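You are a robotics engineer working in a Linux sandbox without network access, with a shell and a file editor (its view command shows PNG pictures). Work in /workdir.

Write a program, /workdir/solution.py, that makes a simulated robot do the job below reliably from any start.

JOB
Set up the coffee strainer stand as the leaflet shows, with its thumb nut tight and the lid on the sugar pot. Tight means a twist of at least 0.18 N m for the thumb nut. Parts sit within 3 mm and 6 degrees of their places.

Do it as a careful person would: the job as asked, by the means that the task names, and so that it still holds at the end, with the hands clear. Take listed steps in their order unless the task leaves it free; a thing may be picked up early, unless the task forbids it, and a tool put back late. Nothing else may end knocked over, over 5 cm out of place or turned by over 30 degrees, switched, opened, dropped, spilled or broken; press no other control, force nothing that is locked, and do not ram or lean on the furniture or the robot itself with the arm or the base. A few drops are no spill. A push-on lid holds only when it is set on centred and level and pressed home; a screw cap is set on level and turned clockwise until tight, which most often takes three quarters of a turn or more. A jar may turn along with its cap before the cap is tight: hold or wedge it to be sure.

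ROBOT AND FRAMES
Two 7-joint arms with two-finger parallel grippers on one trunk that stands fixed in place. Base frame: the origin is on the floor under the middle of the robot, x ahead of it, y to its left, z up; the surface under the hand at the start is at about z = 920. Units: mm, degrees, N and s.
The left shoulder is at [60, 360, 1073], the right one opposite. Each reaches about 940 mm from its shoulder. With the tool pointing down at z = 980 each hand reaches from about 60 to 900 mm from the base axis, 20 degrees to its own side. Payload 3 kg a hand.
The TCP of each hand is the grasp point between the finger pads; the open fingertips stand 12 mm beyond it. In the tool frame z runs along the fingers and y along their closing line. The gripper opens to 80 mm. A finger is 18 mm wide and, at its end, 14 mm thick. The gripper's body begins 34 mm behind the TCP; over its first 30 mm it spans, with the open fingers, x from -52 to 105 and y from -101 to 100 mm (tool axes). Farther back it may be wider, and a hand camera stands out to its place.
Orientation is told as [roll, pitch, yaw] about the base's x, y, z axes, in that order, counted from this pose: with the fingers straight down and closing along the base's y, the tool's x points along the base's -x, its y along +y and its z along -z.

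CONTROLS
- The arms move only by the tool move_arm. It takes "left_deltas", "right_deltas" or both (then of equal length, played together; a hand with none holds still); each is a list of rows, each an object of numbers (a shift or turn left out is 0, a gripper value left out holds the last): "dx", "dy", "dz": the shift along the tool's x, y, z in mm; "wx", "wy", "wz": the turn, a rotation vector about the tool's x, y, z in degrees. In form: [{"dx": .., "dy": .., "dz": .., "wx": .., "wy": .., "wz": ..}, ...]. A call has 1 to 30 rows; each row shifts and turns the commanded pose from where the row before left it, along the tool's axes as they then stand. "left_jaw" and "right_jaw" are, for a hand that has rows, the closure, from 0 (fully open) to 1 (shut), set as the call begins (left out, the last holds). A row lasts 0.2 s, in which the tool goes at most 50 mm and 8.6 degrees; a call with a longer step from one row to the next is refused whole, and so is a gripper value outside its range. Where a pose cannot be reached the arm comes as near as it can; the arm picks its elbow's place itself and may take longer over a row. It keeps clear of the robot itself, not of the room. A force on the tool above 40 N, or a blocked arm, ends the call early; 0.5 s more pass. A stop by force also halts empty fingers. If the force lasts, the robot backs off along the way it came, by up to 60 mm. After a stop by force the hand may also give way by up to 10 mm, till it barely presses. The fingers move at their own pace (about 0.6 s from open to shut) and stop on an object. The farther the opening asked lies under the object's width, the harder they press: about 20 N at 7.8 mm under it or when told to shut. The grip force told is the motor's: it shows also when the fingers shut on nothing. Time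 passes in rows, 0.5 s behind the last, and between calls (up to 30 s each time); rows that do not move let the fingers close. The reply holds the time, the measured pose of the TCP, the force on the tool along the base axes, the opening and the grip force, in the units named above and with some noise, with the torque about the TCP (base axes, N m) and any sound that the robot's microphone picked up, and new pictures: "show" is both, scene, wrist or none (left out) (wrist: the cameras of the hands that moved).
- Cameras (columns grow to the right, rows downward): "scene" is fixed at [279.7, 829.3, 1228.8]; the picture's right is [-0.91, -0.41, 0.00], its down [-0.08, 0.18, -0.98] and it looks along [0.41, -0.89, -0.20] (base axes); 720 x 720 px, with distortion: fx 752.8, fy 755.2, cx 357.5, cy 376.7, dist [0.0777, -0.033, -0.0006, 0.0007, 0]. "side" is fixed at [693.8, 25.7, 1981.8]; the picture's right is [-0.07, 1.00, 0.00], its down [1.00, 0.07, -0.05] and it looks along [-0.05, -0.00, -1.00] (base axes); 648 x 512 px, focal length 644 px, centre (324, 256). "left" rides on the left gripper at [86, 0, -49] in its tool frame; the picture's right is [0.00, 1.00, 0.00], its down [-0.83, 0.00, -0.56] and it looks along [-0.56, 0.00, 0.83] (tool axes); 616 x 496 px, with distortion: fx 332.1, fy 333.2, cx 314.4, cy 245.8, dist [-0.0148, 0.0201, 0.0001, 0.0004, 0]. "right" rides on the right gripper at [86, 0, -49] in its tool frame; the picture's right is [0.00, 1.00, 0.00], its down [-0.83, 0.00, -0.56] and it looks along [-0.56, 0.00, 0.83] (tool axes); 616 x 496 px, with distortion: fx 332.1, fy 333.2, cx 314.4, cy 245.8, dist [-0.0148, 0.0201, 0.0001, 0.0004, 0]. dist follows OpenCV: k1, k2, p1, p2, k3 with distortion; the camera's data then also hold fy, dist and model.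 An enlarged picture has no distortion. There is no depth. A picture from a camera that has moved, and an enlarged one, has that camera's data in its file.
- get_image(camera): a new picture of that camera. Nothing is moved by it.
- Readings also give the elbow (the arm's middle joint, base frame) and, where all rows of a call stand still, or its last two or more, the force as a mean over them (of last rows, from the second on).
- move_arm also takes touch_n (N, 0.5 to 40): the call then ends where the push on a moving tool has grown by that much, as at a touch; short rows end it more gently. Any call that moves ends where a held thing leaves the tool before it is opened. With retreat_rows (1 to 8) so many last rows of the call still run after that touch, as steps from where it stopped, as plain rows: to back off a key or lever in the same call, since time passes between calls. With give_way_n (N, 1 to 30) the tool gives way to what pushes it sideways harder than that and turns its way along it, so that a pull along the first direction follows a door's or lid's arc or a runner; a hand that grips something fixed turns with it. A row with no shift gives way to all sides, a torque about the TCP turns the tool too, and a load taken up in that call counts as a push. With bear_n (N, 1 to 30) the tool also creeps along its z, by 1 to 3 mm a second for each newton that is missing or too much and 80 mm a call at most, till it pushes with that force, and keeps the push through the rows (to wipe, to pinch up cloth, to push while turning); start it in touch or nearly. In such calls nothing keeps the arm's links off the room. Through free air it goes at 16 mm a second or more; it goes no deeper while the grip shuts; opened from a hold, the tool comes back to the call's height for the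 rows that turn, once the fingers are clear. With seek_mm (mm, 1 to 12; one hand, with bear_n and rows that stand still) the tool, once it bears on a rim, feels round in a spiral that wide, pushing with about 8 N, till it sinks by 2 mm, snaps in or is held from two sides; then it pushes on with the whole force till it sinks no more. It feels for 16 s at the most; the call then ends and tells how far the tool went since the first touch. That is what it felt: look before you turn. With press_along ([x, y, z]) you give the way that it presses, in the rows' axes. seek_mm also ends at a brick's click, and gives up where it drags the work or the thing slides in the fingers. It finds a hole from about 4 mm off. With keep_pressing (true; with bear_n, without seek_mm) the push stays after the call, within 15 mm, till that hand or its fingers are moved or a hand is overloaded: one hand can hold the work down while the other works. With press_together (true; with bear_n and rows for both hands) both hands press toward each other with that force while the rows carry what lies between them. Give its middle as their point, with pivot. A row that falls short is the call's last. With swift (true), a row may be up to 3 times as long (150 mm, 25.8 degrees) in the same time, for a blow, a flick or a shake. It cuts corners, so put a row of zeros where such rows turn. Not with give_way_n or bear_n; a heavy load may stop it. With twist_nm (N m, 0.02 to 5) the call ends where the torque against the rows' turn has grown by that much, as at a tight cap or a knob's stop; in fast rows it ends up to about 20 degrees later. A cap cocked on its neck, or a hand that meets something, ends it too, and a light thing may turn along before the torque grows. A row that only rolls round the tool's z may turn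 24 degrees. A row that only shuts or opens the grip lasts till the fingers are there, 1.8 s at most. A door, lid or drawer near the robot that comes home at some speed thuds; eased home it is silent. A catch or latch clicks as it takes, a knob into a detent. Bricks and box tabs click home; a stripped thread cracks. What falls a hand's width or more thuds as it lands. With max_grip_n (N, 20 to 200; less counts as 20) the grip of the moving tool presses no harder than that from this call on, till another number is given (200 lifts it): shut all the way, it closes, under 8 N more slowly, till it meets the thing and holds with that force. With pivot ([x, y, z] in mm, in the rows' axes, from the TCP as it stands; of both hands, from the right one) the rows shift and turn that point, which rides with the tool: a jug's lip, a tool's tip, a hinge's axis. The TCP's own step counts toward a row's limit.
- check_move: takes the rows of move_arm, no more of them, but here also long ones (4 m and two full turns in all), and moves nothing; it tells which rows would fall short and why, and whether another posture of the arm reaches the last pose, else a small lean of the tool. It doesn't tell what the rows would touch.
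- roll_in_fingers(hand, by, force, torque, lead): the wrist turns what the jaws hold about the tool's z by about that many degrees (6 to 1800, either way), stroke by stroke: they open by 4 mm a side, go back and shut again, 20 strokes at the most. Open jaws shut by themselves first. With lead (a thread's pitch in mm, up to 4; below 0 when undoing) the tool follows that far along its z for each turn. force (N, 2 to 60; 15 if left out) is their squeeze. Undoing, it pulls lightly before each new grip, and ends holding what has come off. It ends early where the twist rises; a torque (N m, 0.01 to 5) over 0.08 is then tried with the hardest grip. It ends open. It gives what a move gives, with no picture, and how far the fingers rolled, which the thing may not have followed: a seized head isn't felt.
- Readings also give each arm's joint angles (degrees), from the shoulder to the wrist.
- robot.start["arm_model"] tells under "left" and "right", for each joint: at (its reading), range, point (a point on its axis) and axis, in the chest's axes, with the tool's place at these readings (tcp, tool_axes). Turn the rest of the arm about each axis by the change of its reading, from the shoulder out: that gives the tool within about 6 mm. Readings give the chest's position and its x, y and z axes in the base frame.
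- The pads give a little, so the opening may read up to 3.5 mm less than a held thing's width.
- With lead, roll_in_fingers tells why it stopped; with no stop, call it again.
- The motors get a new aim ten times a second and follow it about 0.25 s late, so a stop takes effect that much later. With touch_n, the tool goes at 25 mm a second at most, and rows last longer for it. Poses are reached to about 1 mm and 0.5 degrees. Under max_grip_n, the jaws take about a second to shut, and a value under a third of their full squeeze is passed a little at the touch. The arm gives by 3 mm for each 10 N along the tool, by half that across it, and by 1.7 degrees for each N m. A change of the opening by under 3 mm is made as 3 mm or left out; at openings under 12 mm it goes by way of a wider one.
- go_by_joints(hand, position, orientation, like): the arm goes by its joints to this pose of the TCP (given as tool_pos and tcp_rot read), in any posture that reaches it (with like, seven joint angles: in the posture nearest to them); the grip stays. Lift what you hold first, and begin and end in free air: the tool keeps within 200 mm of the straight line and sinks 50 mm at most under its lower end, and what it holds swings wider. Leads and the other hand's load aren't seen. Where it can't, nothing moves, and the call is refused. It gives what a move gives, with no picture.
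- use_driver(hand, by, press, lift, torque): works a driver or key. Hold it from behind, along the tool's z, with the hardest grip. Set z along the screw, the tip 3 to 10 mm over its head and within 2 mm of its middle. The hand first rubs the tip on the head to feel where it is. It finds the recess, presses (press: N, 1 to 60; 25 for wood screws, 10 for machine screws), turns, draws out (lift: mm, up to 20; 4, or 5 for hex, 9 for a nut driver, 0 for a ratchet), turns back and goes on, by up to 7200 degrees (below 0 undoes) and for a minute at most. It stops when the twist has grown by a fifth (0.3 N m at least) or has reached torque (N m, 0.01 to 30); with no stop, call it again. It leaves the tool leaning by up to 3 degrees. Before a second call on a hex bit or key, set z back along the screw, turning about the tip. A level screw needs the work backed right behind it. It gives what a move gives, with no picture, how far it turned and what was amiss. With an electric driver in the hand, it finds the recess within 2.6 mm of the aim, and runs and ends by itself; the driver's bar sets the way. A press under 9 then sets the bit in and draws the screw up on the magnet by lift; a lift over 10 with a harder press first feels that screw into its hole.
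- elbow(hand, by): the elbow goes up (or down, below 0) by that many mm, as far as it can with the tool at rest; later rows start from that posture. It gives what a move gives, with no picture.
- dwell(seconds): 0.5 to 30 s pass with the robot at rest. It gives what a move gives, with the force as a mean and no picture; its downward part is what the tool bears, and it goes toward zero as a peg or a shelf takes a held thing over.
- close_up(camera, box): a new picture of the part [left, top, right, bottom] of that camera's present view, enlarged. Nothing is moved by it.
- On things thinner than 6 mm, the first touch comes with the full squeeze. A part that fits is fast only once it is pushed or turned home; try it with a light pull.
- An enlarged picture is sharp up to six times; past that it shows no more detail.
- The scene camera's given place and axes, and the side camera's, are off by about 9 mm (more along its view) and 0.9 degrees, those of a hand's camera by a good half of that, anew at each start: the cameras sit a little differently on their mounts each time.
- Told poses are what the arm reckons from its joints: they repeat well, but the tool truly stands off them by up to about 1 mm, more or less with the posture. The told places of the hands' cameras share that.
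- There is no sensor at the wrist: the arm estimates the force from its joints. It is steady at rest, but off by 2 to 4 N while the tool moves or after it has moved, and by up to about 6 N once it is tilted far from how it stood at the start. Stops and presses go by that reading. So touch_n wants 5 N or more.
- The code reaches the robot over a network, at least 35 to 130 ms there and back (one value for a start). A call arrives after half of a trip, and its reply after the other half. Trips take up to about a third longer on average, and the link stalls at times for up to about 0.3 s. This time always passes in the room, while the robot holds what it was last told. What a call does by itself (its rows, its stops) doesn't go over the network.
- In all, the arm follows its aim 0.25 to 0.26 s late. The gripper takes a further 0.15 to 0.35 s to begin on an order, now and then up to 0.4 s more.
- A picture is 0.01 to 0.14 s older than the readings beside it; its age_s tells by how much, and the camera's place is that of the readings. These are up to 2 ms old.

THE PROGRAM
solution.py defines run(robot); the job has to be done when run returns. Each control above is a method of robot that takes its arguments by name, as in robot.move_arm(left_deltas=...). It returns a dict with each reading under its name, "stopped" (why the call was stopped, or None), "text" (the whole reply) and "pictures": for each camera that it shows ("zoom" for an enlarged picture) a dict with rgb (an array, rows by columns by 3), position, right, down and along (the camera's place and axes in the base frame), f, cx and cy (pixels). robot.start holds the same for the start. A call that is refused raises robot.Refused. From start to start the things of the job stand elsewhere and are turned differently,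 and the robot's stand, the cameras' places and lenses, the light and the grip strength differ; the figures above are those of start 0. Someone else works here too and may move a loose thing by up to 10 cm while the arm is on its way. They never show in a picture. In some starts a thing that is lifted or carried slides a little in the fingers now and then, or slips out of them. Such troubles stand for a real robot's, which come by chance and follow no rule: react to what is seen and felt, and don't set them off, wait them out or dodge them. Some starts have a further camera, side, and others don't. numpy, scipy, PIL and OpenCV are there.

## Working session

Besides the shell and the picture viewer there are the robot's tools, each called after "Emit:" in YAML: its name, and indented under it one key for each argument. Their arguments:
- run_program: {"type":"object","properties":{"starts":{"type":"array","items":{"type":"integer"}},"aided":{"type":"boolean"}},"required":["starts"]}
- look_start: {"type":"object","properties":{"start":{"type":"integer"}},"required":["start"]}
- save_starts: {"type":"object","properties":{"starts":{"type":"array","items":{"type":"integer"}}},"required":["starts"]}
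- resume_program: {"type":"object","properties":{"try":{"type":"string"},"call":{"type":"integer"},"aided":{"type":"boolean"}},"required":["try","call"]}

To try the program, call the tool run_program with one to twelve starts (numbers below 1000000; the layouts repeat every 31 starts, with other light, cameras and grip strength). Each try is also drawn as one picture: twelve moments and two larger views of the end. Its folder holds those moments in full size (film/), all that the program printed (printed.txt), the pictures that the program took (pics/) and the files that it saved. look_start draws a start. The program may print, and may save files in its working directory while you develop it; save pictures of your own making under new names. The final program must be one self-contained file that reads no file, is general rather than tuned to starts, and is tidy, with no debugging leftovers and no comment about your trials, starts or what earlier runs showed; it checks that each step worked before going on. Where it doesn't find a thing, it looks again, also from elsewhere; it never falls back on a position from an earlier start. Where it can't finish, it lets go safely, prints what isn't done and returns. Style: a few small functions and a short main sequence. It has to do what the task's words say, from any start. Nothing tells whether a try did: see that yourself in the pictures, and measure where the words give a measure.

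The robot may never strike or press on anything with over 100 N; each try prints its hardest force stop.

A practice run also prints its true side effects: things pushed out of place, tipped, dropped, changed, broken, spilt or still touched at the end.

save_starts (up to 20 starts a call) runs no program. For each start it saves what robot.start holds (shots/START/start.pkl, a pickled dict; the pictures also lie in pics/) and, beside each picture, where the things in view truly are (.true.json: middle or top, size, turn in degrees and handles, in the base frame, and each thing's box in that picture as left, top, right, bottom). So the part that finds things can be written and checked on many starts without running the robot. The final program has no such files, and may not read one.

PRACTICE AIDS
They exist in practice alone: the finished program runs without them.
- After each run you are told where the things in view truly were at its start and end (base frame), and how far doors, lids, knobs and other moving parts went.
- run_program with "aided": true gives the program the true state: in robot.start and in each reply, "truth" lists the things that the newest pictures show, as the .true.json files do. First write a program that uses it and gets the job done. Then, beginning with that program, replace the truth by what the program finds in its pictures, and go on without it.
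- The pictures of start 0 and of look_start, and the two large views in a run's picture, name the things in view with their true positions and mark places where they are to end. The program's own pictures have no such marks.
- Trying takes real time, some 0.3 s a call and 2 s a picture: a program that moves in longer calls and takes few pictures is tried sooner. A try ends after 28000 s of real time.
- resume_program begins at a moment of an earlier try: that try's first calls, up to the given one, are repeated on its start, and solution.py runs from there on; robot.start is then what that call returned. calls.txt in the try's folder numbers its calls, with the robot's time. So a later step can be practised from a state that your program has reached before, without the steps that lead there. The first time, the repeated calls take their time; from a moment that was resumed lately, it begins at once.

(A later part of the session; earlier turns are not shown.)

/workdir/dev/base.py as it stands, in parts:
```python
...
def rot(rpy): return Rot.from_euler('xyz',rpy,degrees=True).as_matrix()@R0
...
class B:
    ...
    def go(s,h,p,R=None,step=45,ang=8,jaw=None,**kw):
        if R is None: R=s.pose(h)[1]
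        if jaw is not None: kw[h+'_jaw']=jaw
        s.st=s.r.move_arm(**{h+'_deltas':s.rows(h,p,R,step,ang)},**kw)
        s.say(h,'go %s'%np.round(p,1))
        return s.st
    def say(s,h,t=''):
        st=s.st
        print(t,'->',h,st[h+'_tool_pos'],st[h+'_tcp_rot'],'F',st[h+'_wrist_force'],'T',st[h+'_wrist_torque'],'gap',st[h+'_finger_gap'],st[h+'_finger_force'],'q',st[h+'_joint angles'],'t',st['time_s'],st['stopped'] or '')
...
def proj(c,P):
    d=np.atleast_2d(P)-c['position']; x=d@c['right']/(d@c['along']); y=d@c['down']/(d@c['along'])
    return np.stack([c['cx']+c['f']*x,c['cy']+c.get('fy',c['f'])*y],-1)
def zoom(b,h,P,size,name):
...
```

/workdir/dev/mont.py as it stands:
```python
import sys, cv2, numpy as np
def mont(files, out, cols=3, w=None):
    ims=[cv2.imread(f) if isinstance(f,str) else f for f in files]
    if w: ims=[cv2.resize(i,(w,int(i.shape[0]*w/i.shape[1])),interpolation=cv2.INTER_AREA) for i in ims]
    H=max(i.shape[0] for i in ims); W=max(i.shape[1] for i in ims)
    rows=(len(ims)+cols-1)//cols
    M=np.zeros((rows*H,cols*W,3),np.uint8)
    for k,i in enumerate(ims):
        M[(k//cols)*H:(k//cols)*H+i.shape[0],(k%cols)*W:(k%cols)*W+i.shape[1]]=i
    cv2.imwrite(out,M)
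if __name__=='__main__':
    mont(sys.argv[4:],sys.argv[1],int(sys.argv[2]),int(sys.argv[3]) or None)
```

```bash
cd /workdir; rm -f dev/m.png; ls runs/005_start0/*.pkl | xargs -n1 basename | tr '\n' ' '; python3 - <<'E'
import cv2,glob,sys,pickle
sys.path.insert(0,'dev')
from mont import mont
fs=sorted(glob.glob('runs/005_start0/*.pkl'))
ims=[cv2.rotate(pickle.load(open(fs[k],'rb'))['rgb'][...,::-1].copy(),cv2.ROTATE_180) for k in (0,2,12,13,15,17,19,27,29,30,31,10)]
mont(ims,'dev/m.png',4,480)
E
```

```text
z00_leaf.pkl z01_base.pkl z02_hole.pkl z03_postA.pkl z04_postB.pkl z05_base.pkl z06_hole.pkl z07_base.pkl z08_hole.pkl z09_base.pkl z10_postA.pkl z11_postB.pkl z12_postA.pkl z13_postB.pkl z14_ring.pkl z15_ring.pkl z16_nut.pkl z17_nut.pkl z18_mug.pkl z19_mug.pkl z20_base.pkl z21_hole.pkl z22_base.pkl z23_hole.pkl z24_base.pkl z25_hole.pkl z26_pot.pkl z27_pot.pkl z28_lid.pkl z29_lid.pkl z30_str.pkl z31_str.pkl 
```

View /workdir/dev/m.png

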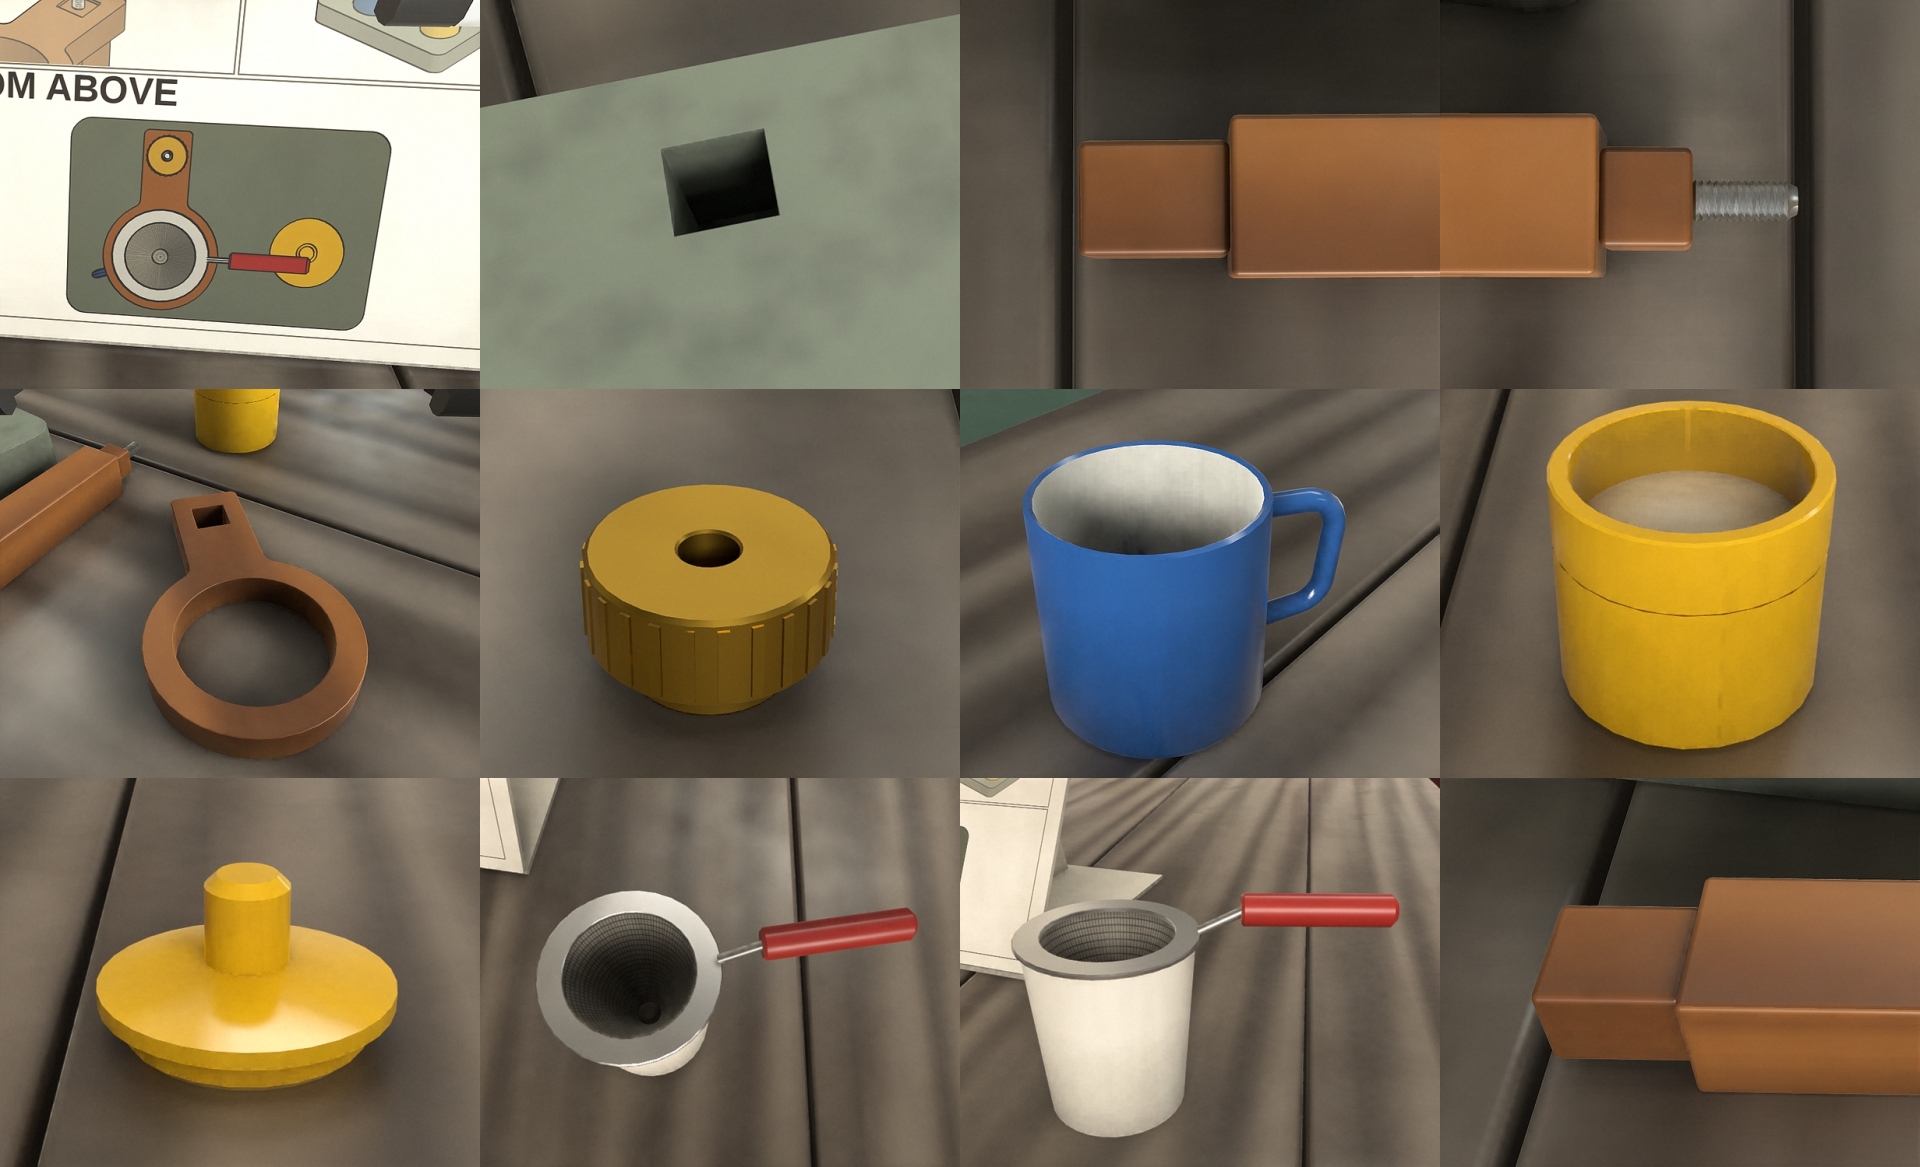

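```bash
cd /workdir; cat > dev/vis0.py <<'E'
import numpy as np, cv2
from scipy.spatial.transform import Rotation as Rot
from scipy.ndimage import map_coordinates, gaussian_filter1d
from scipy.optimize import least_squares
R0=np.diag([-1.,1,-1])
def pose(p=(0,0,0),yaw=0,pitch=0,roll=0):
    T=np.eye(4); T[:3,:3]=Rot.from_euler('xyz',[roll,pitch,yaw],degrees=True).as_matrix(); T[:3,3]=p; return T
def twist(v):
    T=np.eye(4); T[:3,:3]=Rot.from_rotvec(np.radians(v[3:6])).as_matrix(); T[:3,3]=v[:3]; return T
inv=np.linalg.inv
def apply(T,P): return P@T[:3,:3].T+T[:3,3]
class Loft:
    """rounded rectangle swept from z0 to z1"""
    def __init__(s,z0,z1,r,r1=None,half=(0,0),at=(0,0),cut=False,T=None,ends=(1,1)):
        s.z=(z0,z1); s.r=(r,r if r1 is None else r1); s.half=np.array(half,float); s.cut=cut; s.ends=ends
        s.T=(np.eye(4) if T is None else T)@pose((*at,0)); s.Ti=inv(s.T)
    def dist(s,P):
        P=apply(s.Ti,P); q=np.abs(P[...,:2])-s.half; z=P[...,2]
        d=np.linalg.norm(np.maximum(q,0),axis=-1)+np.minimum(q.max(-1),0)-np.interp(z,s.z,s.r)
        e=np.maximum(s.z[0]-z,z-s.z[1])
        return np.hypot(np.maximum(d,0),np.maximum(e,0))+np.minimum(np.maximum(d,e),0)
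    def outline(s,n=12):
        core=[];nor=[]
        for k,sg in enumerate(((1,1),(-1,1),(-1,-1),(1,-1))):
            c=s.half*sg; a=k*np.pi/2
            if max(s.r)>2:
                for t in (np.arange(n)+.5)/n: core.append(c); nor.append(a+t*np.pi/2)
            c2=s.half*((-1,1),(-1,-1),(1,-1),(1,1))[k]
            if np.abs(c2-c).max()>0:
                for t in np.linspace(.08,.92,n): core.append(c+(c2-c)*t); nor.append(a+np.pi/2)
        return np.array(core),np.stack([np.cos(nor),np.sin(nor)],1)
    def edges(s,eye,n=12):
        """points, tangents, probes (that must be in air)"""
        core,nor=s.outline(n); P=[];Tn=[];A=[];Bp=[]; sg=-1 if s.cut else 1
        for e,up in ((0,-1),(1,1)):
            if not s.ends[e]: continue
            p=np.c_[core+nor*s.r[e],np.full(len(core),s.z[e])]; n3=np.c_[nor,np.zeros(len(nor))]*sg
            P.append(p); Tn.append(np.c_[-nor[:,1],nor[:,0],np.zeros(len(nor))])
            A.append(p+.7*n3-[0,0,.3*up]); Bp.append(p-.3*n3+[0,0,.7*up])
        if not s.cut:
            eye=apply(s.Ti,eye); t=np.linspace(.1,.9,n)[:,None]; slope=(s.r[1]-s.r[0])/(s.z[1]-s.z[0])
            for sg2 in {(a*s.half[0],b*s.half[1]) for a in (1,-1) for b in (1,-1)} if False else ([(a*s.half[0],b*s.half[1]) for a in (1,-1) for b in (1,-1)] if s.half.max()>0 else [(0,0)]):
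                c=np.array(sg2); v=eye[:2]-c
                if max(s.r)>2:
                    k=(s.r[0]+slope*(eye[2]-s.z[0]))/np.linalg.norm(v)
                    if abs(k)>=1: continue
                    angs=np.arctan2(v[1],v[0])+np.arccos(k)*np.array([1,-1])
                else: angs=[np.arctan2(np.sign(c[1]),np.sign(c[0]))]
                for a in angs:
                    m=np.array([np.cos(a),np.sin(a)])
                    lo=np.r_[c+m*s.r[0],s.z[0]]; hi=np.r_[c+m*s.r[1],s.z[1]]
                    p=lo+(hi-lo)*t; P.append(p); Tn.append(np.tile((hi-lo)/np.linalg.norm(hi-lo),(n,1)))
                    A.append(p+.7*np.r_[m,0]); Bp.append(p+.7*np.r_[m,0])
        if not P: return [np.zeros((0,3))]*4
        return apply(s.T,np.vstack(P)),np.vstack(Tn)@s.T[:3,:3].T,apply(s.T,np.vstack(A)),apply(s.T,np.vstack(Bp))
def sdf(shape,P):
    d=np.full(P.shape[:-1],1e9)
    for l in shape: d=np.maximum(d,-l.dist(P)) if l.cut else np.minimum(d,l.dist(P))
    return d
def edges(shape,eye,n=12):
    E=[l.edges(eye,n) for l in shape]
    return [np.vstack([e[k] for e in E]) for k in range(4)]
def visible(shape,eye,P,A,Bp):
    ok=(sdf(shape,A)>.1)&(sdf(shape,Bp)>.1)&(np.abs(sdf(shape,P))<.3)
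    ray=eye-P; ray/=np.linalg.norm(ray,axis=1)[:,None]
    t=np.r_[np.arange(1,20,1.),np.arange(20,130,2.5)]
    return ok&(sdf(shape,P[:,None]+ray[:,None]*t[None,:,None]).min(1)>-.15)
class View:
    def __init__(s,c,hand=None):
        s.c=c; s.hand=hand; s.rgb=c['rgb']
        T=np.eye(4); A=np.c_[c['right'],c['down'],c['along']]; T[:3,:3]=Rot.from_matrix(A).as_matrix(); T[:3,3]=c['position']; s.T=T
        s.f=np.array([c['f'],c.get('fy',c['f'])]); s.cc=np.array([c['cx'],c['cy']]); s.dist=np.array(c.get('dist',[0]*5),float)
        lab=cv2.cvtColor(c['rgb'].astype(np.float32)/255,cv2.COLOR_RGB2Lab); s.feat=lab*np.array([1,1.5,1.5],np.float32)
    def px(s,Pc):
        x=Pc[:,:2]/Pc[:,2:]; r2=(x**2).sum(1)[:,None]; k1,k2,p1,p2,k3=s.dist
        xy=x[:,:1]*x[:,1:]
        x=x*(1+k1*r2+k2*r2**2)+np.c_[2*p1*xy+p2*(r2+2*x[:,:1]**2),2*p2*xy+p1*(r2+2*x[:,1:]**2)]
        return x*s.f+s.cc
    def match(s,Pc,Tc,R):
        u=s.px(Pc); t=s.px(Pc+Tc*.1)-u; t/=np.linalg.norm(t,axis=1)[:,None]+1e-9; n=np.c_[-t[:,1],t[:,0]]
        k=np.arange(-R-2,R+2.01,.5)
        prof=0
        for o in (-1,0,1):
            q=(u[:,None]+n[:,None]*k[None,:,None]+o*t[:,None]).astype(np.float32)
            prof=prof+cv2.remap(s.feat,q[...,0],q[...,1],cv2.INTER_LINEAR,borderMode=cv2.BORDER_REPLICATE)/3
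        g=np.linalg.norm(gaussian_filter1d(prof,1.5,axis=1,order=1),axis=2)*2
        peak=np.zeros_like(g,bool); peak[:,1:-1]=(g[:,1:-1]>=g[:,:-2])&(g[:,1:-1]>g[:,2:])
        sc=np.where(peak&(np.abs(k)<=R),g*np.exp(-.5*(k/(.7*R))**2),0); j=np.clip(sc.argmax(1),1,len(k)-2); i=np.arange(len(u))
        a,b,c=g[i,j-1],g[i,j],g[i,j+1]; off=k[j]+.5*np.clip(.5*(a-c)/np.minimum(a-2*b+c,-1e-6),-.5,.5)
        H,W=s.rgb.shape[:2]; ok=(u[:,0]>3)&(u[:,0]<W-4)&(u[:,1]>3)&(u[:,1]<H-4)&(Pc[:,2]>20)&(sc.max(1)>1.2)
        return u+n*off[:,None],n,ok,b
def fitdims(make,x0,views,cams,objs,Rs,free,prior=None):
    """make(x)->shape ; cams(x,view)->camera pose; objs(x)->pose. x dict"""
    x=dict(x0)
    for R in Rs:
        M=[]
        for v in views:
            C=inv(cams(x,v))@objs(x); eye=inv(C)[:3,3]; sh=make(x)
            P,Tn,A,Bp=edges(sh,eye,16); vis=visible(sh,eye,P,A,Bp)
            scale=v.f[0]/C[2,3]
            q,n,ok,g=v.match(apply(C,P),Tn@C[:3,:3].T,max(2.5,R*scale))
            M.append((v,eye,vis&ok,q,n,scale,len(P)))
        def res(z):
            y=dict(x,**dict(zip(free,z))); sh=make(y); out=[]
            for v,eye,m,q,n,scale,N in M:
                P=edges(sh,eye,16)[0]
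                if len(P)!=N: out.append(np.zeros(m.sum())); continue
                out.append(((v.px(apply(inv(cams(y,v))@objs(y),P[m]))-q[m])*n[m]).sum(1)/scale)
            out.append([.01*(y[k]-x0[k]) for k in free])
            return np.concatenate(out)
        r=least_squares(res,[x[k] for k in free],loss='cauchy',f_scale=max(.15,R/4),diff_step=None,max_nfev=12)
        x.update(zip(free,r.x))
    return x,M,np.median(np.abs(r.fun))
def draw(x,make,cams,objs,v):
    im=v.rgb[...,::-1].copy(); C=inv(cams(x,v))@objs(x); eye=inv(C)[:3,3]; sh=make(x)
    P,Tn,A,Bp=edges(sh,eye,16); vis=visible(sh,eye,P,A,Bp)
    for u in v.px(apply(C,P[vis])): cv2.circle(im,(int(u[0]*16),int(u[1]*16)),16,(0,255,0),-1,cv2.LINE_AA,4)
    return im
E
cat > dev/meas1.py <<'E'
import sys,glob,pickle; sys.path.insert(0,'dev')
from vis0 import *
from mont import mont
Z={f.split('/')[-1][:-4]:pickle.load(open(f,'rb')) for f in sorted(glob.glob('runs/005_start0/*.pkl'))}
def make(x): return [Loft(0,28,x['cr'],half=(x['L']-x['cr'],x['W']-x['cr']),ends=(0,1)),Loft(24,28,x['r1'],at=(x['x1'],x['y1']),cut=True,ends=(0,1)),Loft(24,28,x['r2'],at=(x['x2'],x['y2']),cut=True,ends=(0,1)),Loft(6,28,0,half=(x['h'],x['h']),at=(x['x3'],x['y3']),cut=True,ends=(0,1))]
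x=dict(L=105,W=70,cr=12,r1=30,x1=-42,y1=-22,r2=27,x2=56,y2=-20,h=8.3,x3=-42,y3=46,X=678,Y=56,Z=920,yaw=-97)
for h in 'lr':
    for k in range(6): x[h+str(k)]=0
cams=lambda x,v: v.T@twist([x[v.hand[0]+str(k)] for k in range(6)])
objs=lambda x: pose((x['X'],x['Y'],x['Z']),x['yaw'])
V=[View(z['wide'],z['hand']) for n,z in Z.items() if 'base' in n]
cal=[h+str(k) for h in 'lr' for k in range(6)]
x,M,e=fitdims(make,x,V,cams,objs,[10,8,6,4],['X','Y','yaw','x1','y1','x2','y2','x3','y3']+cal); print(e)
x,M,e=fitdims(make,x,V,cams,objs,[4,3,2,1,1],list(x)); print(e,{k:round(v,2) for k,v in x.items()})
V2=[View(z,z['hand']) for n,z in Z.items() if 'base' in n or 'hole' in n]
x2,M,e=fitdims(make,x,V2,cams,objs,[2,1,1],list(x)); print(e,{k:round(v,2) for k,v in x2.items()})
pickle.dump((x,x2),open('dev/cal0.pkl','wb'))
mont([draw(x,make,cams,objs,v) for v in V[:2]],'dev/m.png',2)
E
time python3 dev/meas1.py | sed 's/np.float64//g'
```

```text
Traceback (most recent call last):
  File "/workdir/dev/meas1.py", line 13, in <module>
    x,M,e=fitdims(make,x,V,cams,objs,[10,8,6,4],['X','Y','yaw','x1','y1','x2','y2','x3','y3']+cal); print(e)
          ~~~~~~~^^^^^^^^^^^^^^^^^^^^^^^^^^^^^^^^^^^^^^^^^^^^^^^^^^^^^^^^^^^^^^^^^^^^^^^^^^^^^^^^^
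  File "/workdir/dev/vis0.py", line 99, in fitdims
    P,Tn,A,Bp=edges(sh,eye,16); vis=visible(sh,eye,P,A,Bp)
              ~~~~~^^^^^^^^^^^
  File "/workdir/dev/vis0.py", line 61, in edges
    E=[l.edges(eye,n) for l in shape]
       ~~~~~~~^^^^^^^
  File "/workdir/dev/vis0.py", line 37, in edges
    p=np.c_[core+nor*s.r[e],np.full(len(core),s.z[e])]; n3=np.c_[nor,np.zeros(len(nor))]*sg
            ~~~~^~~~~~~~~~~
ValueError: operands could not be broadcast together with shapes (0,) (0,2) 

real	0m1.041s
user	0m0.815s
sys	0m0.200s
```

```bash
cd /workdir; sed -i "s/x\['r1'\]/x['ra']/; s/x\['r2'\]/x['rb']/; s/r1=30/ra=30/; s/r2=27/rb=27/" dev/meas1.py; time python3 dev/meas1.py | sed 's/np.float64//g'
```

```text
0.43117814153336353
0.11321247198644915 {'L': (105.26), 'W': (70.25), 'cr': (14.46), 'ra': (29.22), 'x1': (-40.1), 'y1': (-24.05), 'rb': (26.2), 'x2': (60.16), 'y2': (-14.98), 'h': (8.21), 'x3': (-40.13), 'y3': (47.21), 'X': (678.57), 'Y': (56.42), 'Z': (920.68), 'yaw': (-95.91), 'l0': (-2.98), 'l1': (1.98), 'l2': (1.14), 'l3': (-0.15), 'l4': (0.78), 'l5': (-0.9), 'r0': (0.73), 'r1': (-2.22), 'r2': (2.3), 'r3': (0.0), 'r4': (0.21), 'r5': (-0.92)}
0.12893917125584883 {'L': (104.92), 'W': (69.99), 'cr': (14.44), 'ra': (29.14), 'x1': (-39.96), 'y1': (-24.03), 'rb': (26.12), 'x2': (59.96), 'y2': (-14.98), 'h': (8.23), 'x3': (-40.08), 'y3': (47.04), 'X': (678.41), 'Y': (56.28), 'Z': (919.91), 'yaw': (-95.91), 'l0': (-3.08), 'l1': (1.05), 'l2': (2.8), 'l3': (-0.24), 'l4': (0.77), 'l5': (-0.9), 'r0': (1.0), 'r1': (-2.68), 'r2': (3.7), 'r3': (0.0), 'r4': (0.13), 'r5': (-0.94)}
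real	0m24.056s
user	0m29.820s
sys	0m0.256s
```

```bash
cd /workdir; cat > dev/meas2.py <<'E'
import sys,glob,pickle; sys.path.insert(0,'dev')
from vis0 import *
from mont import mont
Z={f.split('/')[-1][:-4]:pickle.load(open(f,'rb')) for f in sorted(glob.glob('runs/005_start0/*.pkl'))}
def make(x): return [Loft(0,28,14.4,half=(105-14.4,70-14.4),ends=(0,1)),Loft(24,28,29.1,at=(-40,-24),cut=True,ends=(0,1)),Loft(24,28,26.1,at=(60,-15),cut=True,ends=(0,1)),Loft(6,28,0,half=(8.25,8.25),at=(-40,47),cut=True,ends=(0,1))]
x=pickle.load(open('dev/cal0.pkl','rb'))[1]
objs=lambda x: pose((x['X'],x['Y'],x['Z']),x['yaw'],x['p'],x['r'])
x['p']=x['r']=0
for n,z in Z.items():
    if 'base' in n:
        for w in (z['wide'],z):
            v=View(w,z['hand'])
            for cams in (lambda x,v: v.T@twist([x[v.hand[0]+str(k)] for k in range(6)]),):
                y,M,e=fitdims(make,x,[v],cams,objs,[3,2,1,1],['X','Y','Z','yaw','p','r'])
                print(n,z['hand'],round(e,3),np.round([y[k] for k in ['X','Y','Z','yaw','p','r']],2))
E
python3 dev/meas2.py; grep -h "base" shots/0/pics/000_left.true.json | head -c 400
```

```text
z01_base left 0.06 [ 6.7828e+02  5.6390e+01  9.1944e+02 -9.5880e+01  1.6000e-01  1.2000e-01]
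z01_base left 0.05 [ 6.7834e+02  5.6280e+01  9.1999e+02 -9.5900e+01  1.6000e-01  1.3000e-01]
z05_base left 0.067 [ 6.7864e+02  5.6330e+01  9.1961e+02 -9.5940e+01  1.1000e-01  1.0000e-02]
z05_base left 0.056 [ 6.7840e+02  5.6420e+01  9.1976e+02 -9.5920e+01  5.0000e-02 -3.0000e-02]
z07_base left 0.059 [ 6.7816e+02  5.6390e+01  9.1958e+02 -9.6040e+01 -4.0000e-02 -6.0000e-02]
z07_base left 0.039 [ 6.7835e+02  5.6200e+01  9.1975e+02 -9.5930e+01 -3.0000e-02  4.0000e-02]
z09_base left 0.072 [ 6.7868e+02  5.6300e+01  9.1979e+02 -9.5990e+01 -3.0000e-01  1.7000e-01]
z09_base left 0.043 [ 6.7849e+02  5.6320e+01  9.1976e+02 -9.5960e+01 -2.7000e-01  8.0000e-02]
z20_base right 0.093 [ 6.7884e+02  5.6140e+01  9.1960e+02 -9.5830e+01 -3.0000e-02  1.6000e-01]
z20_base right 0.052 [ 6.7874e+02  5.6160e+01  9.1964e+02 -9.5820e+01 -4.0000e-02  8.0000e-02]
z22_base right 0.079 [ 6.7889e+02  5.6250e+01  9.1942e+02 -9.5890e+01 -1.2000e-01  8.0000e-02]
z22_base right 0.056 [ 6.7901e+02  5.6460e+01  9.1936e+02 -9.5840e+01 -6.0000e-02 -1.0000e-02]
z24_base right 0.091 [ 6.7855e+02  5.6250e+01  9.1997e+02 -9.5920e+01  2.0000e-02  1.3000e-01]
z24_base right 0.054 [ 6.7848e+02  5.6300e+01  9.1977e+02 -9.5890e+01  2.0000e-02  1.1000e-01]
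{"time_s": 0.0, "things": [{"name": "soapstone base", "centre": [678.0, 56.0, 934.0], "size": [210.0, 140.0, 28.0], "yaw": -97.0, "tilt": 0, "foot_top_z": [920.0, 948.0], "box": [127, 184, 300, 295]}, {"name": "square post", "centre": [568.0, 24.0, 931.0], "size": [22.0, 22.0, 184.0], "yaw": 90.0, "tilt": 90, "foot_top_z": [920.0, 942.0], "box": [99, 152, 258, 177]}, {"name": "enamel mug", "centre
```

```bash
cd /workdir; cat > dev/meas2.py <<'E'
import sys,glob,pickle,json; sys.path.insert(0,'dev')
from vis0 import *
from mont import mont
np.set_printoptions(suppress=True,linewidth=150)
def make(x): return [Loft(0,28,14.4,half=(105-14.4,70-14.4),ends=(0,1)),Loft(24,28,29.1,at=(-40,-24),cut=True,ends=(0,1)),Loft(24,28,26.1,at=(60,-15),cut=True,ends=(0,1)),Loft(6,28,0,half=(8.25,8.25),at=(-40,47),cut=True,ends=(0,1))]
x=pickle.load(open('dev/cal0.pkl','rb'))[1]
objs=lambda x: pose((x['X'],x['Y'],x['Z']),x['yaw'],x['p'],x['r'])
x['p']=x['r']=0
cams=lambda x,v: v.T@twist([x[v.hand[0]+str(k)] for k in range(6)])
V=[]
for f in sorted(glob.glob('runs/005_start0/pics/*_left.png')+glob.glob('runs/005_start0/pics/*_right.png')):
    c=json.load(open(f[:-3]+'json')); c['rgb']=cv2.imread(f)[...,::-1].copy(); v=View(c,f.split('_')[-1][:-4]); v.name=f.split('/')[-1]
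    C=inv(cams(x,v))@objs(x); P=apply(C,np.array([[-40,47,28],[-40,-24,28],[60,-15,28.]])); u=v.px(P)
    if (P[:,2]>50).all() and ((u>20)&(u<[596,476])).all(1).sum()>=2: V.append(v)
cal=[h+str(k) for h in 'lr' for k in range(6)]
x,M,e=fitdims(make,x,V,cams,objs,[5,4,3,2,1,1],['X','Y','Z','yaw']+cal); print(e,{k:round(float(x[k]),2) for k in ['X','Y','Z','yaw']+cal})
pickle.dump(x,open('dev/cal1.pkl','wb'))
for v in V:
    y,M,e=fitdims(make,x,[v],cams,objs,[3,2,1,1],['X','Y','Z','yaw','p','r'])
    print(v.name,round(e,3),M[0][2].sum(),np.round([y[k] for k in ['X','Y','Z','yaw','p','r']],2),v.T[:3,3])
E
python3 dev/meas2.py
```

```text
0.16894997489179336 {'X': 678.59, 'Y': 55.96, 'Z': 920.37, 'yaw': -96.75, 'l0': -1.39, 'l1': 1.63, 'l2': 2.13, 'l3': -0.19, 'l4': 0.37, 'l5': -0.17, 'r0': 3.12, 'r1': -2.94, 'r2': 3.17, 'r3': -0.09, 'r4': -0.26, 'r5': -0.27}
000_left.png 0.144 353 [678.8   55.86 919.95 -96.76  -0.04   0.18] [ 424.2  184.4 1308.3]
000_right.png 0.108 258 [678.45  55.81 920.56 -96.68  -0.05   0.2 ] [ 416.3 -218.3 1220.1]
004_left.png 0.06 352 [678.5   56.05 920.15 -96.71   0.06   0.03] [ 576.2   78.1 1155.2]
010_left.png 0.067 368 [678.6   55.99 920.35 -96.77   0.07  -0.03] [ 593.4  -49.6 1139.9]
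013_left.png 0.059 345 [678.4   55.95 920.37 -96.87   0.01  -0.03] [ 671.4  163.4 1138.6]
017_left.png 0.072 348 [678.46  56.03 920.51 -96.76   0.01   0.08] [ 457.6   49.3 1099.3]
021_left.png 0.057 190 [678.78  56.1  920.25 -96.72   0.1    0.13] [ 554.4  100.9 1100.5]
033_left.png 0.092 289 [678.77  55.86 920.49 -96.76   0.05   0.05] [ 378.3  157.4 1028.2]
041_right.png 0.091 350 [679.    56.04 920.22 -96.61   0.08   0.2 ] [ 526.3  -52.7 1144.9]
045_right.png 0.079 346 [679.44  55.92 920.08 -96.67  -0.1    0.19] [ 497.1   92.1 1144.8]
048_right.png 0.091 351 [678.65  55.23 920.47 -96.7    0.09   0.04] [ 645.1 -122.  1143.8]
054_right.png 0.116 276 [678.59  55.95 920.05 -96.82  -0.08   0.11] [ 380.9 -123.  1058.6]
```

```bash
cd /workdir; rm -f dev/m.png; cat > dev/meas3.py <<'E'
import sys,glob,pickle,json; sys.path.insert(0,'dev')
from vis0 import *
from mont import mont
np.set_printoptions(suppress=True,linewidth=150)
Z={f.split('/')[-1][:-4]:pickle.load(open(f,'rb')) for f in sorted(glob.glob('runs/005_start0/*.pkl'))}
cal=pickle.load(open('dev/cal1.pkl','rb'))
cams=lambda x,v: v.T@twist([cal[v.hand[0]+str(k)] for k in range(6)])
flat=lambda x: pose((x['X'],x['Y'],x['Z']),x.get('yaw',0))
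X90=pose(pitch=90)
out=[]
def do(key,make,x,objs=flat,fixed=(),Rs=(2,1.5,1,.7,.5)):
    if len(sys.argv)>1 and key not in sys.argv: return
    V=[View(z,z['hand']) for n,z in Z.items() if key in n]
    x,M,e=fitdims(make,x,V,cams,objs,[4,3,2],[k for k in ('X','Y','yaw') if k in x])
    x,M,e=fitdims(make,x,V,cams,objs,Rs,[k for k in x if k not in fixed]); print(key,round(e,3),{k:round(float(v),2) for k,v in x.items()})
    out.extend(draw(x,make,cams,objs,v) for v in V[-2:])
do('post',lambda x:[Loft(0,x['z1'],0,half=(x['a'],x['a'])),Loft(x['z1'],x['z2'],0,half=(x['b'],x['b'])),Loft(x['z2'],x['z3'],0,half=(x['c'],x['c'])),Loft(x['z3'],x['z4'],x['r'])],
   dict(X=568,Y=116,Z=931.3,yaw=-90,z1=21,z2=156,z3=169,z4=184,a=8,b=11,c=7,r=3),lambda x:flat(x)@X90)
do('ring',lambda x:[Loft(0,x['t'],x['R']),Loft(0,x['t'],0,half=(x['w'],(x['e']-20)/2),at=(0,(x['e']+20)/2)),Loft(0,x['t'],x['r'],cut=True),Loft(0,x['t'],0,half=(x['h'],x['h']),at=(0,x['d']),cut=True)],
   dict(X=447,Y=20,Z=920.3,yaw=-136,t=14,R=40,r=28,w=15,e=88,h=7.3,d=71),fixed=('Z',))
do('nut',lambda x:[Loft(0,x['z1'],x['rb']),Loft(x['z1'],x['z2'],x['R']),Loft(x['z2'],x['z3'],x['R'],x['R2'],ends=(0,1)),Loft(0,x['z3'],x['r'],cut=True)],
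   dict(X=517,Y=157,Z=920.3,z1=4,z2=15,z3=16,rb=9,R=13.2,R2=12.3,r=3.3),fixed=('Z',),Rs=(1,.7,.5,.3))
do('mug',lambda x:[Loft(0,x['h'],x['R']),Loft(4,x['h'],x['r'],cut=True,ends=(0,1)),Loft(x['z1'],x['z2'],x['hr'],at=(x['hx'],0),ends=(0,0)),
   Loft(28,42,x['hr'],T=pose((0,0,x['z3']),pitch=90),ends=(0,0)),Loft(28,42,x['hr'],T=pose((0,0,x['z4']),pitch=90),ends=(0,0))],
   dict(X=585.4,Y=329,Z=920.3,yaw=-33,h=58,R=28,r=25.5,z1=20,z2=44,hr=3,hx=48,z3=14,z4=50),fixed=('Z','z1','z2'))
do('pot',lambda x:[Loft(0,x['h'],x['R']),Loft(x['s'],x['h'],x['r'],cut=True,ends=(0,1))],dict(X=536,Y=-123,Z=920.3,h=46,R=25,r=21,s=30),fixed=('Z','s'))
do('lid',lambda x:[Loft(0,x['z1'],x['p0'],x['p1']),Loft(x['z1'],x['z2'],x['R']),Loft(x['z2'],x['z3'],x['R'],x['k'],ends=(0,0)),Loft(x['z3'],x['z4'],x['k']),Loft(x['z4'],x['z5'],x['k'],x['k2'],ends=(0,1))],
   dict(X=594,Y=-292,Z=920.3,z1=6,z2=9,z3=13,z4=27,z5=29,p0=19,p1=20.5,R=25,k=7,k2=5),fixed=('Z','z3'),Rs=(1.5,1,.7,.5))
do('str',lambda x:[Loft(0,x['t'],x['R']),Loft(0,x['t'],x['r'],cut=True,ends=(0,1)),Loft(x['x1'],x['x2'],x['hr'],T=pose((0,0,x['hz']),pitch=90))],
   dict(X=745,Y=-184,Z=990.3,yaw=-81,t=2,R=34,r=25,x1=50,x2=103,hr=5.5,hz=11.5))
mont([cv2.rotate(i,cv2.ROTATE_180) for i in out],'dev/m.png',5,380)
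E
python3 dev/meas3.py
```

```text
post 0.112 {'X': 568.82, 'Y': 116.37, 'Z': 930.95, 'yaw': -90.0, 'z1': 20.99, 'z2': 155.82, 'z3': 169.04, 'z4': 184.22, 'a': 7.88, 'b': 11.01, 'c': 6.71, 'r': 2.08}
ring 0.11 {'X': 447.69, 'Y': 20.74, 'Z': 920.3, 'yaw': -135.62, 't': 14.18, 'R': 39.71, 'r': 28.86, 'w': 15.85, 'e': 87.74, 'h': 7.43, 'd': 70.92}
nut 0.038 {'X': 517.98, 'Y': 158.07, 'Z': 920.3, 'z1': 5.06, 'z2': 15.5, 'z3': 15.28, 'rb': 8.84, 'R': 13.54, 'R2': 12.3, 'r': 3.37}
mug 0.056 {'X': 586.74, 'Y': 330.2, 'Z': 920.3, 'yaw': -33.12, 'h': 58.11, 'R': 27.82, 'r': 25.81, 'z1': 20.0, 'z2': 44.0, 'hr': 2.86, 'hx': 46.47, 'z3': 15.79, 'z4': 49.97}
pot 0.031 {'X': 537.02, 'Y': -122.97, 'Z': 920.3, 'h': 45.37, 'R': 24.96, 'r': 21.42, 's': 30.0}
lid 0.024 {'X': 595.17, 'Y': -291.22, 'Z': 920.3, 'z1': 6.81, 'z2': 9.86, 'z3': 13.0, 'z4': 26.83, 'z5': 28.86, 'p0': 18.75, 'p1': 20.5, 'R': 24.99, 'k': 7.01, 'k2': 5.0}
str 0.099 {'X': 745.72, 'Y': -183.34, 'Z': 990.26, 'yaw': -81.06, 't': 1.91, 'R': 33.52, 'r': 24.54, 'x1': 48.66, 'x2': 102.05, 'hr': 5.88, 'hz': 11.11}
```

View /workdir/dev/m.png

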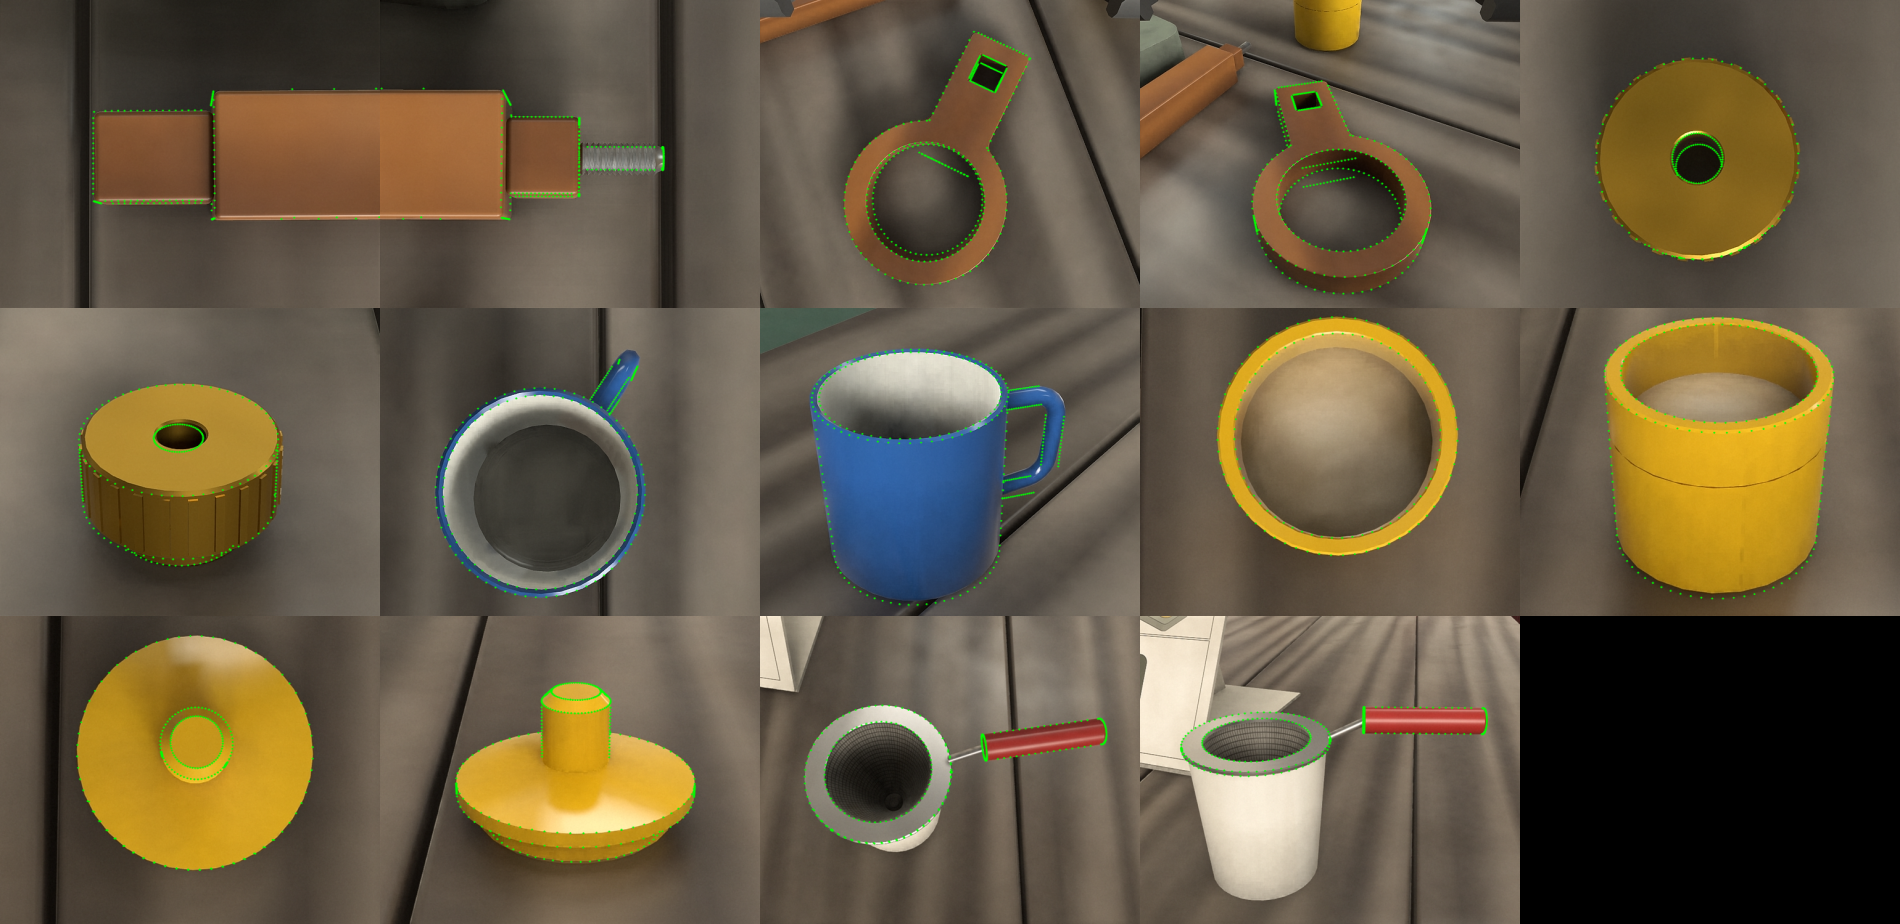

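```bash
cd /workdir; cat > dev/e3.py <<'E'
def run(robot):
    b=B(robot)
    c=robot.start['pictures']['scene']
    P=np.array([560,150,1130.]); v=c['position']-P; az=np.degrees(np.arctan2(v[1],v[0]))
    for k,yaw in enumerate((az-90,az-180)):
        b.go('left',P,rot([0,0,yaw]),show='scene',jaw=.5)
        for i in range(2):
            b.st=robot.move_arm(left_deltas=[{}]); b.say('left','zero')
        r=zoom(b,'scene',P+[0,0,90],420,f'hand{k}') if 0 else None
        u=proj(c,P+[0,0,110])[0]
        r=robot.close_up(camera='scene',box=[int(u[0]-170),int(u[1]-170),int(u[0]+170),int(u[1]+170)])
        pickle.dump((r['pictures']['zoom'],b.pose('left')),open(f'hand{k}.pkl','wb'))
    for d in (.3,.3,.3,1,1,-.5,-.5,-.5):
        b.st=robot.move_arm(left_deltas=[{'dx':d}]); b.say('left','dx %s'%d)
    b.go('left',[560,150,1100],rot([0,0,0]))
    b.go('left',[560,150,1100],rot([0,0,0]))
    b.go('left',[560,150,1100],rot([0,0,0]))
    r=robot.check_move(left_deltas=[{'dx':-100},{'dx':-100},{'dx':-100}]); print({k:v for k,v in r.items()})
    r=robot.move_arm(left_deltas=[{'dx':-40}]*8); print(r['text'],r['stopped'])
    r=robot.dwell(seconds=1); print(r['text'])
    r=robot.get_image(camera='left'); print(r['text'],r.keys())
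E
cat dev/base.py dev/e3.py > solution.py
```

```text
(no output)
```

Emit:
run_program:
  starts: [0]

```text
start 0: the program ran to its end; ended at 22 s after 23 calls; force stops 0; side effects: none; picture: runs/006_start0/film.png
truly, at the start (base frame, mm): soapstone base middle [678.0, 56.0, 934.0], turned -97.0 degrees; square post middle [568.0, 24.0, 931.0], turned 90.0 degrees; enamel mug middle [595.0, 323.0, 949.0], turned -33.0 degrees; sugar pot middle [536.0, -123.0, 943.0], turned -123.0 degrees; sugar pot lid middle [594.0, -292.0, 934.0], turned -23.0 degrees; ring arm middle [464.0, 3.0, 927.0], turned -136.0 degrees; coffee strainer middle [750.0, -218.0, 970.0], turned -81.0 degrees; thumb nut middle [517.0, 157.0, 928.0], turned -8.0 degrees; drip beaker middle [745.0, -184.0, 955.0], turned -121.0 degrees
truly, at the end (base frame, mm): soapstone base middle [678.0, 56.0, 934.0], turned -97.0 degrees; square post middle [568.0, 24.0, 931.0], turned 90.0 degrees; enamel mug middle [595.0, 323.0, 949.0], turned -33.0 degrees; sugar pot middle [536.0, -123.0, 943.0], turned -123.0 degrees; sugar pot lid middle [594.0, -292.0, 934.0], turned -23.0 degrees; ring arm middle [464.0, 3.0, 927.0], turned -136.0 degrees; coffee strainer middle [750.0, -218.0, 970.0], turned -81.0 degrees; thumb nut middle [517.0, 157.0, 928.0], turned -8.0 degrees; coffee stand leaflet middle [953.0, 82.0, 1053.0], turned -99.0 degrees; drip beaker middle [745.0, -184.0, 955.0], turned -121.0 degrees
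.07, -0.12] gap 40.0 0.0 q [12.3, -2.1, 10.3, 116.8, 0.6, 65.2, 22.6] t 16.7 
go [ 560  150 1100] -> left [560.2, 149.8, 1100.6] [-0.2, 0.0, 0.0] F [0.5, -0.5, 0.9] T [0.14, 0.06, -0.14] gap 40.0 0.0 q [12.3, -2.2, 10.3, 116.7, 0.6, 65.4, 22.4] t 17.4 
go [ 560  150 1100] -> left [560.2, 149.8, 1100.6] [-0.2, 0.0, 0.0] F [0.3, -0.5, 0.8] T [0.13, 0.04, -0.16] gap 40.0 0.0 q [12.3, -2.2, 10.3, 116.7, 0.6, 65.4, 22.4] t 18.2 
{'stopped': None, 'text': 'left hand would fall short: row 3 (row 3: the arm is stretched; short by 61.0 mm and 0.0 degrees; no clear posture reaches the last pose from here)', 'left hand would fall short': 'row 3 (row 3: the arm is stretched; short by 61.0 mm and 0.0 degrees; no clear posture reaches the last pose from here)', 'pictures': {}}
time_s: 20.8
left_tool_pos: [799.4, 149.4, 1101.1]
left_tcp_rot: [0.1, -0.3, -0.1]
left_wrist_force: [0.4, -1.1, 1.1]
left_wrist_torque: [0.02, 0.03, -0.19]
left_finger_gap: 40.0
left_finger_force: 0.1
left_joint angles: [14.1, 55.8, 6.2, 27.8, -5.3, 96.2, 16.9]
left_elbow: [356.1, 276.8, 1183.1]
left hand out of reach, approached as far as the arm can: row 7 (row 7: the arm is stretched; short by 41.0 mm and 0.0 degrees)
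right_tool_pos: [501.0, -218.4, 1171.5]
right_tcp_rot: [0.0, 0.0, 0.0]
right_wrist_force: [0.3, -0.9, 1.0]
right_wrist_torque: [0.08, -0.02, -0.04]
right_finger_gap: 80.0
right_finger_force: 0.0
right_joint angles: [7.9, -17.8, 8.7, 122.7, 2.8, 74.9, 15.5]
right_elbow: [38.8, -349.8, 1398.8]
left joints allow a turn about the tool's z of: [230.0, -100.0]
chest position: [-0.0, 0.1, 1072.9]
chest axes: [[1.0, 0.0, 0.0001], [0.0, 1.0, 0.0001], [-0.0001, -0.0001, 1.0]] None
time_s: 22.4
left_tool_pos: [799.5, 149.4, 1100.7]
left_tcp_rot: [0.1, -0.3, -0.1]
left_wrist_force: [1.1, -1.3, 1.4]
left_mean force: [1.18, -1.23, 1.38]
left_wrist_torque: [0.03, 0.09, -0.14]
left_finger_gap: 40.0
left_finger_force: 0.1
left_joint angles: [14.0, 55.6, 6.3, 28.3, -5.4, 96.0, 16.9]
left_elbow: [356.1, 277.0, 1183.9]
right_tool_pos: [501.0, -218.2, 1171.5]
right_tcp_rot: [0.0, 0.0, 0.0]
right_wrist_force: [0.4, -0.9, 1.2]
right_mean force: [0.29, -0.92, 1.13]
right_wrist_torque: [0.07, -0.03, -0.03]
right_finger_gap: 80.0
right_finger_force: 0.0
right_joint angles: [7.9, -17.8, 8.7, 122.7, 2.8, 74.9, 15.5]
right_elbow: [38.8, -349.8, 1398.8]
chest position: [-0.0, 0.2, 1072.9]
chest axes: [[1.0, 0.0, 0.0], [0.0, 1.0, 0.0], [0.0, 0.0, 1.0]]
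taken dict_keys(['stopped', 'text', 'taken', 'pictures'])
```

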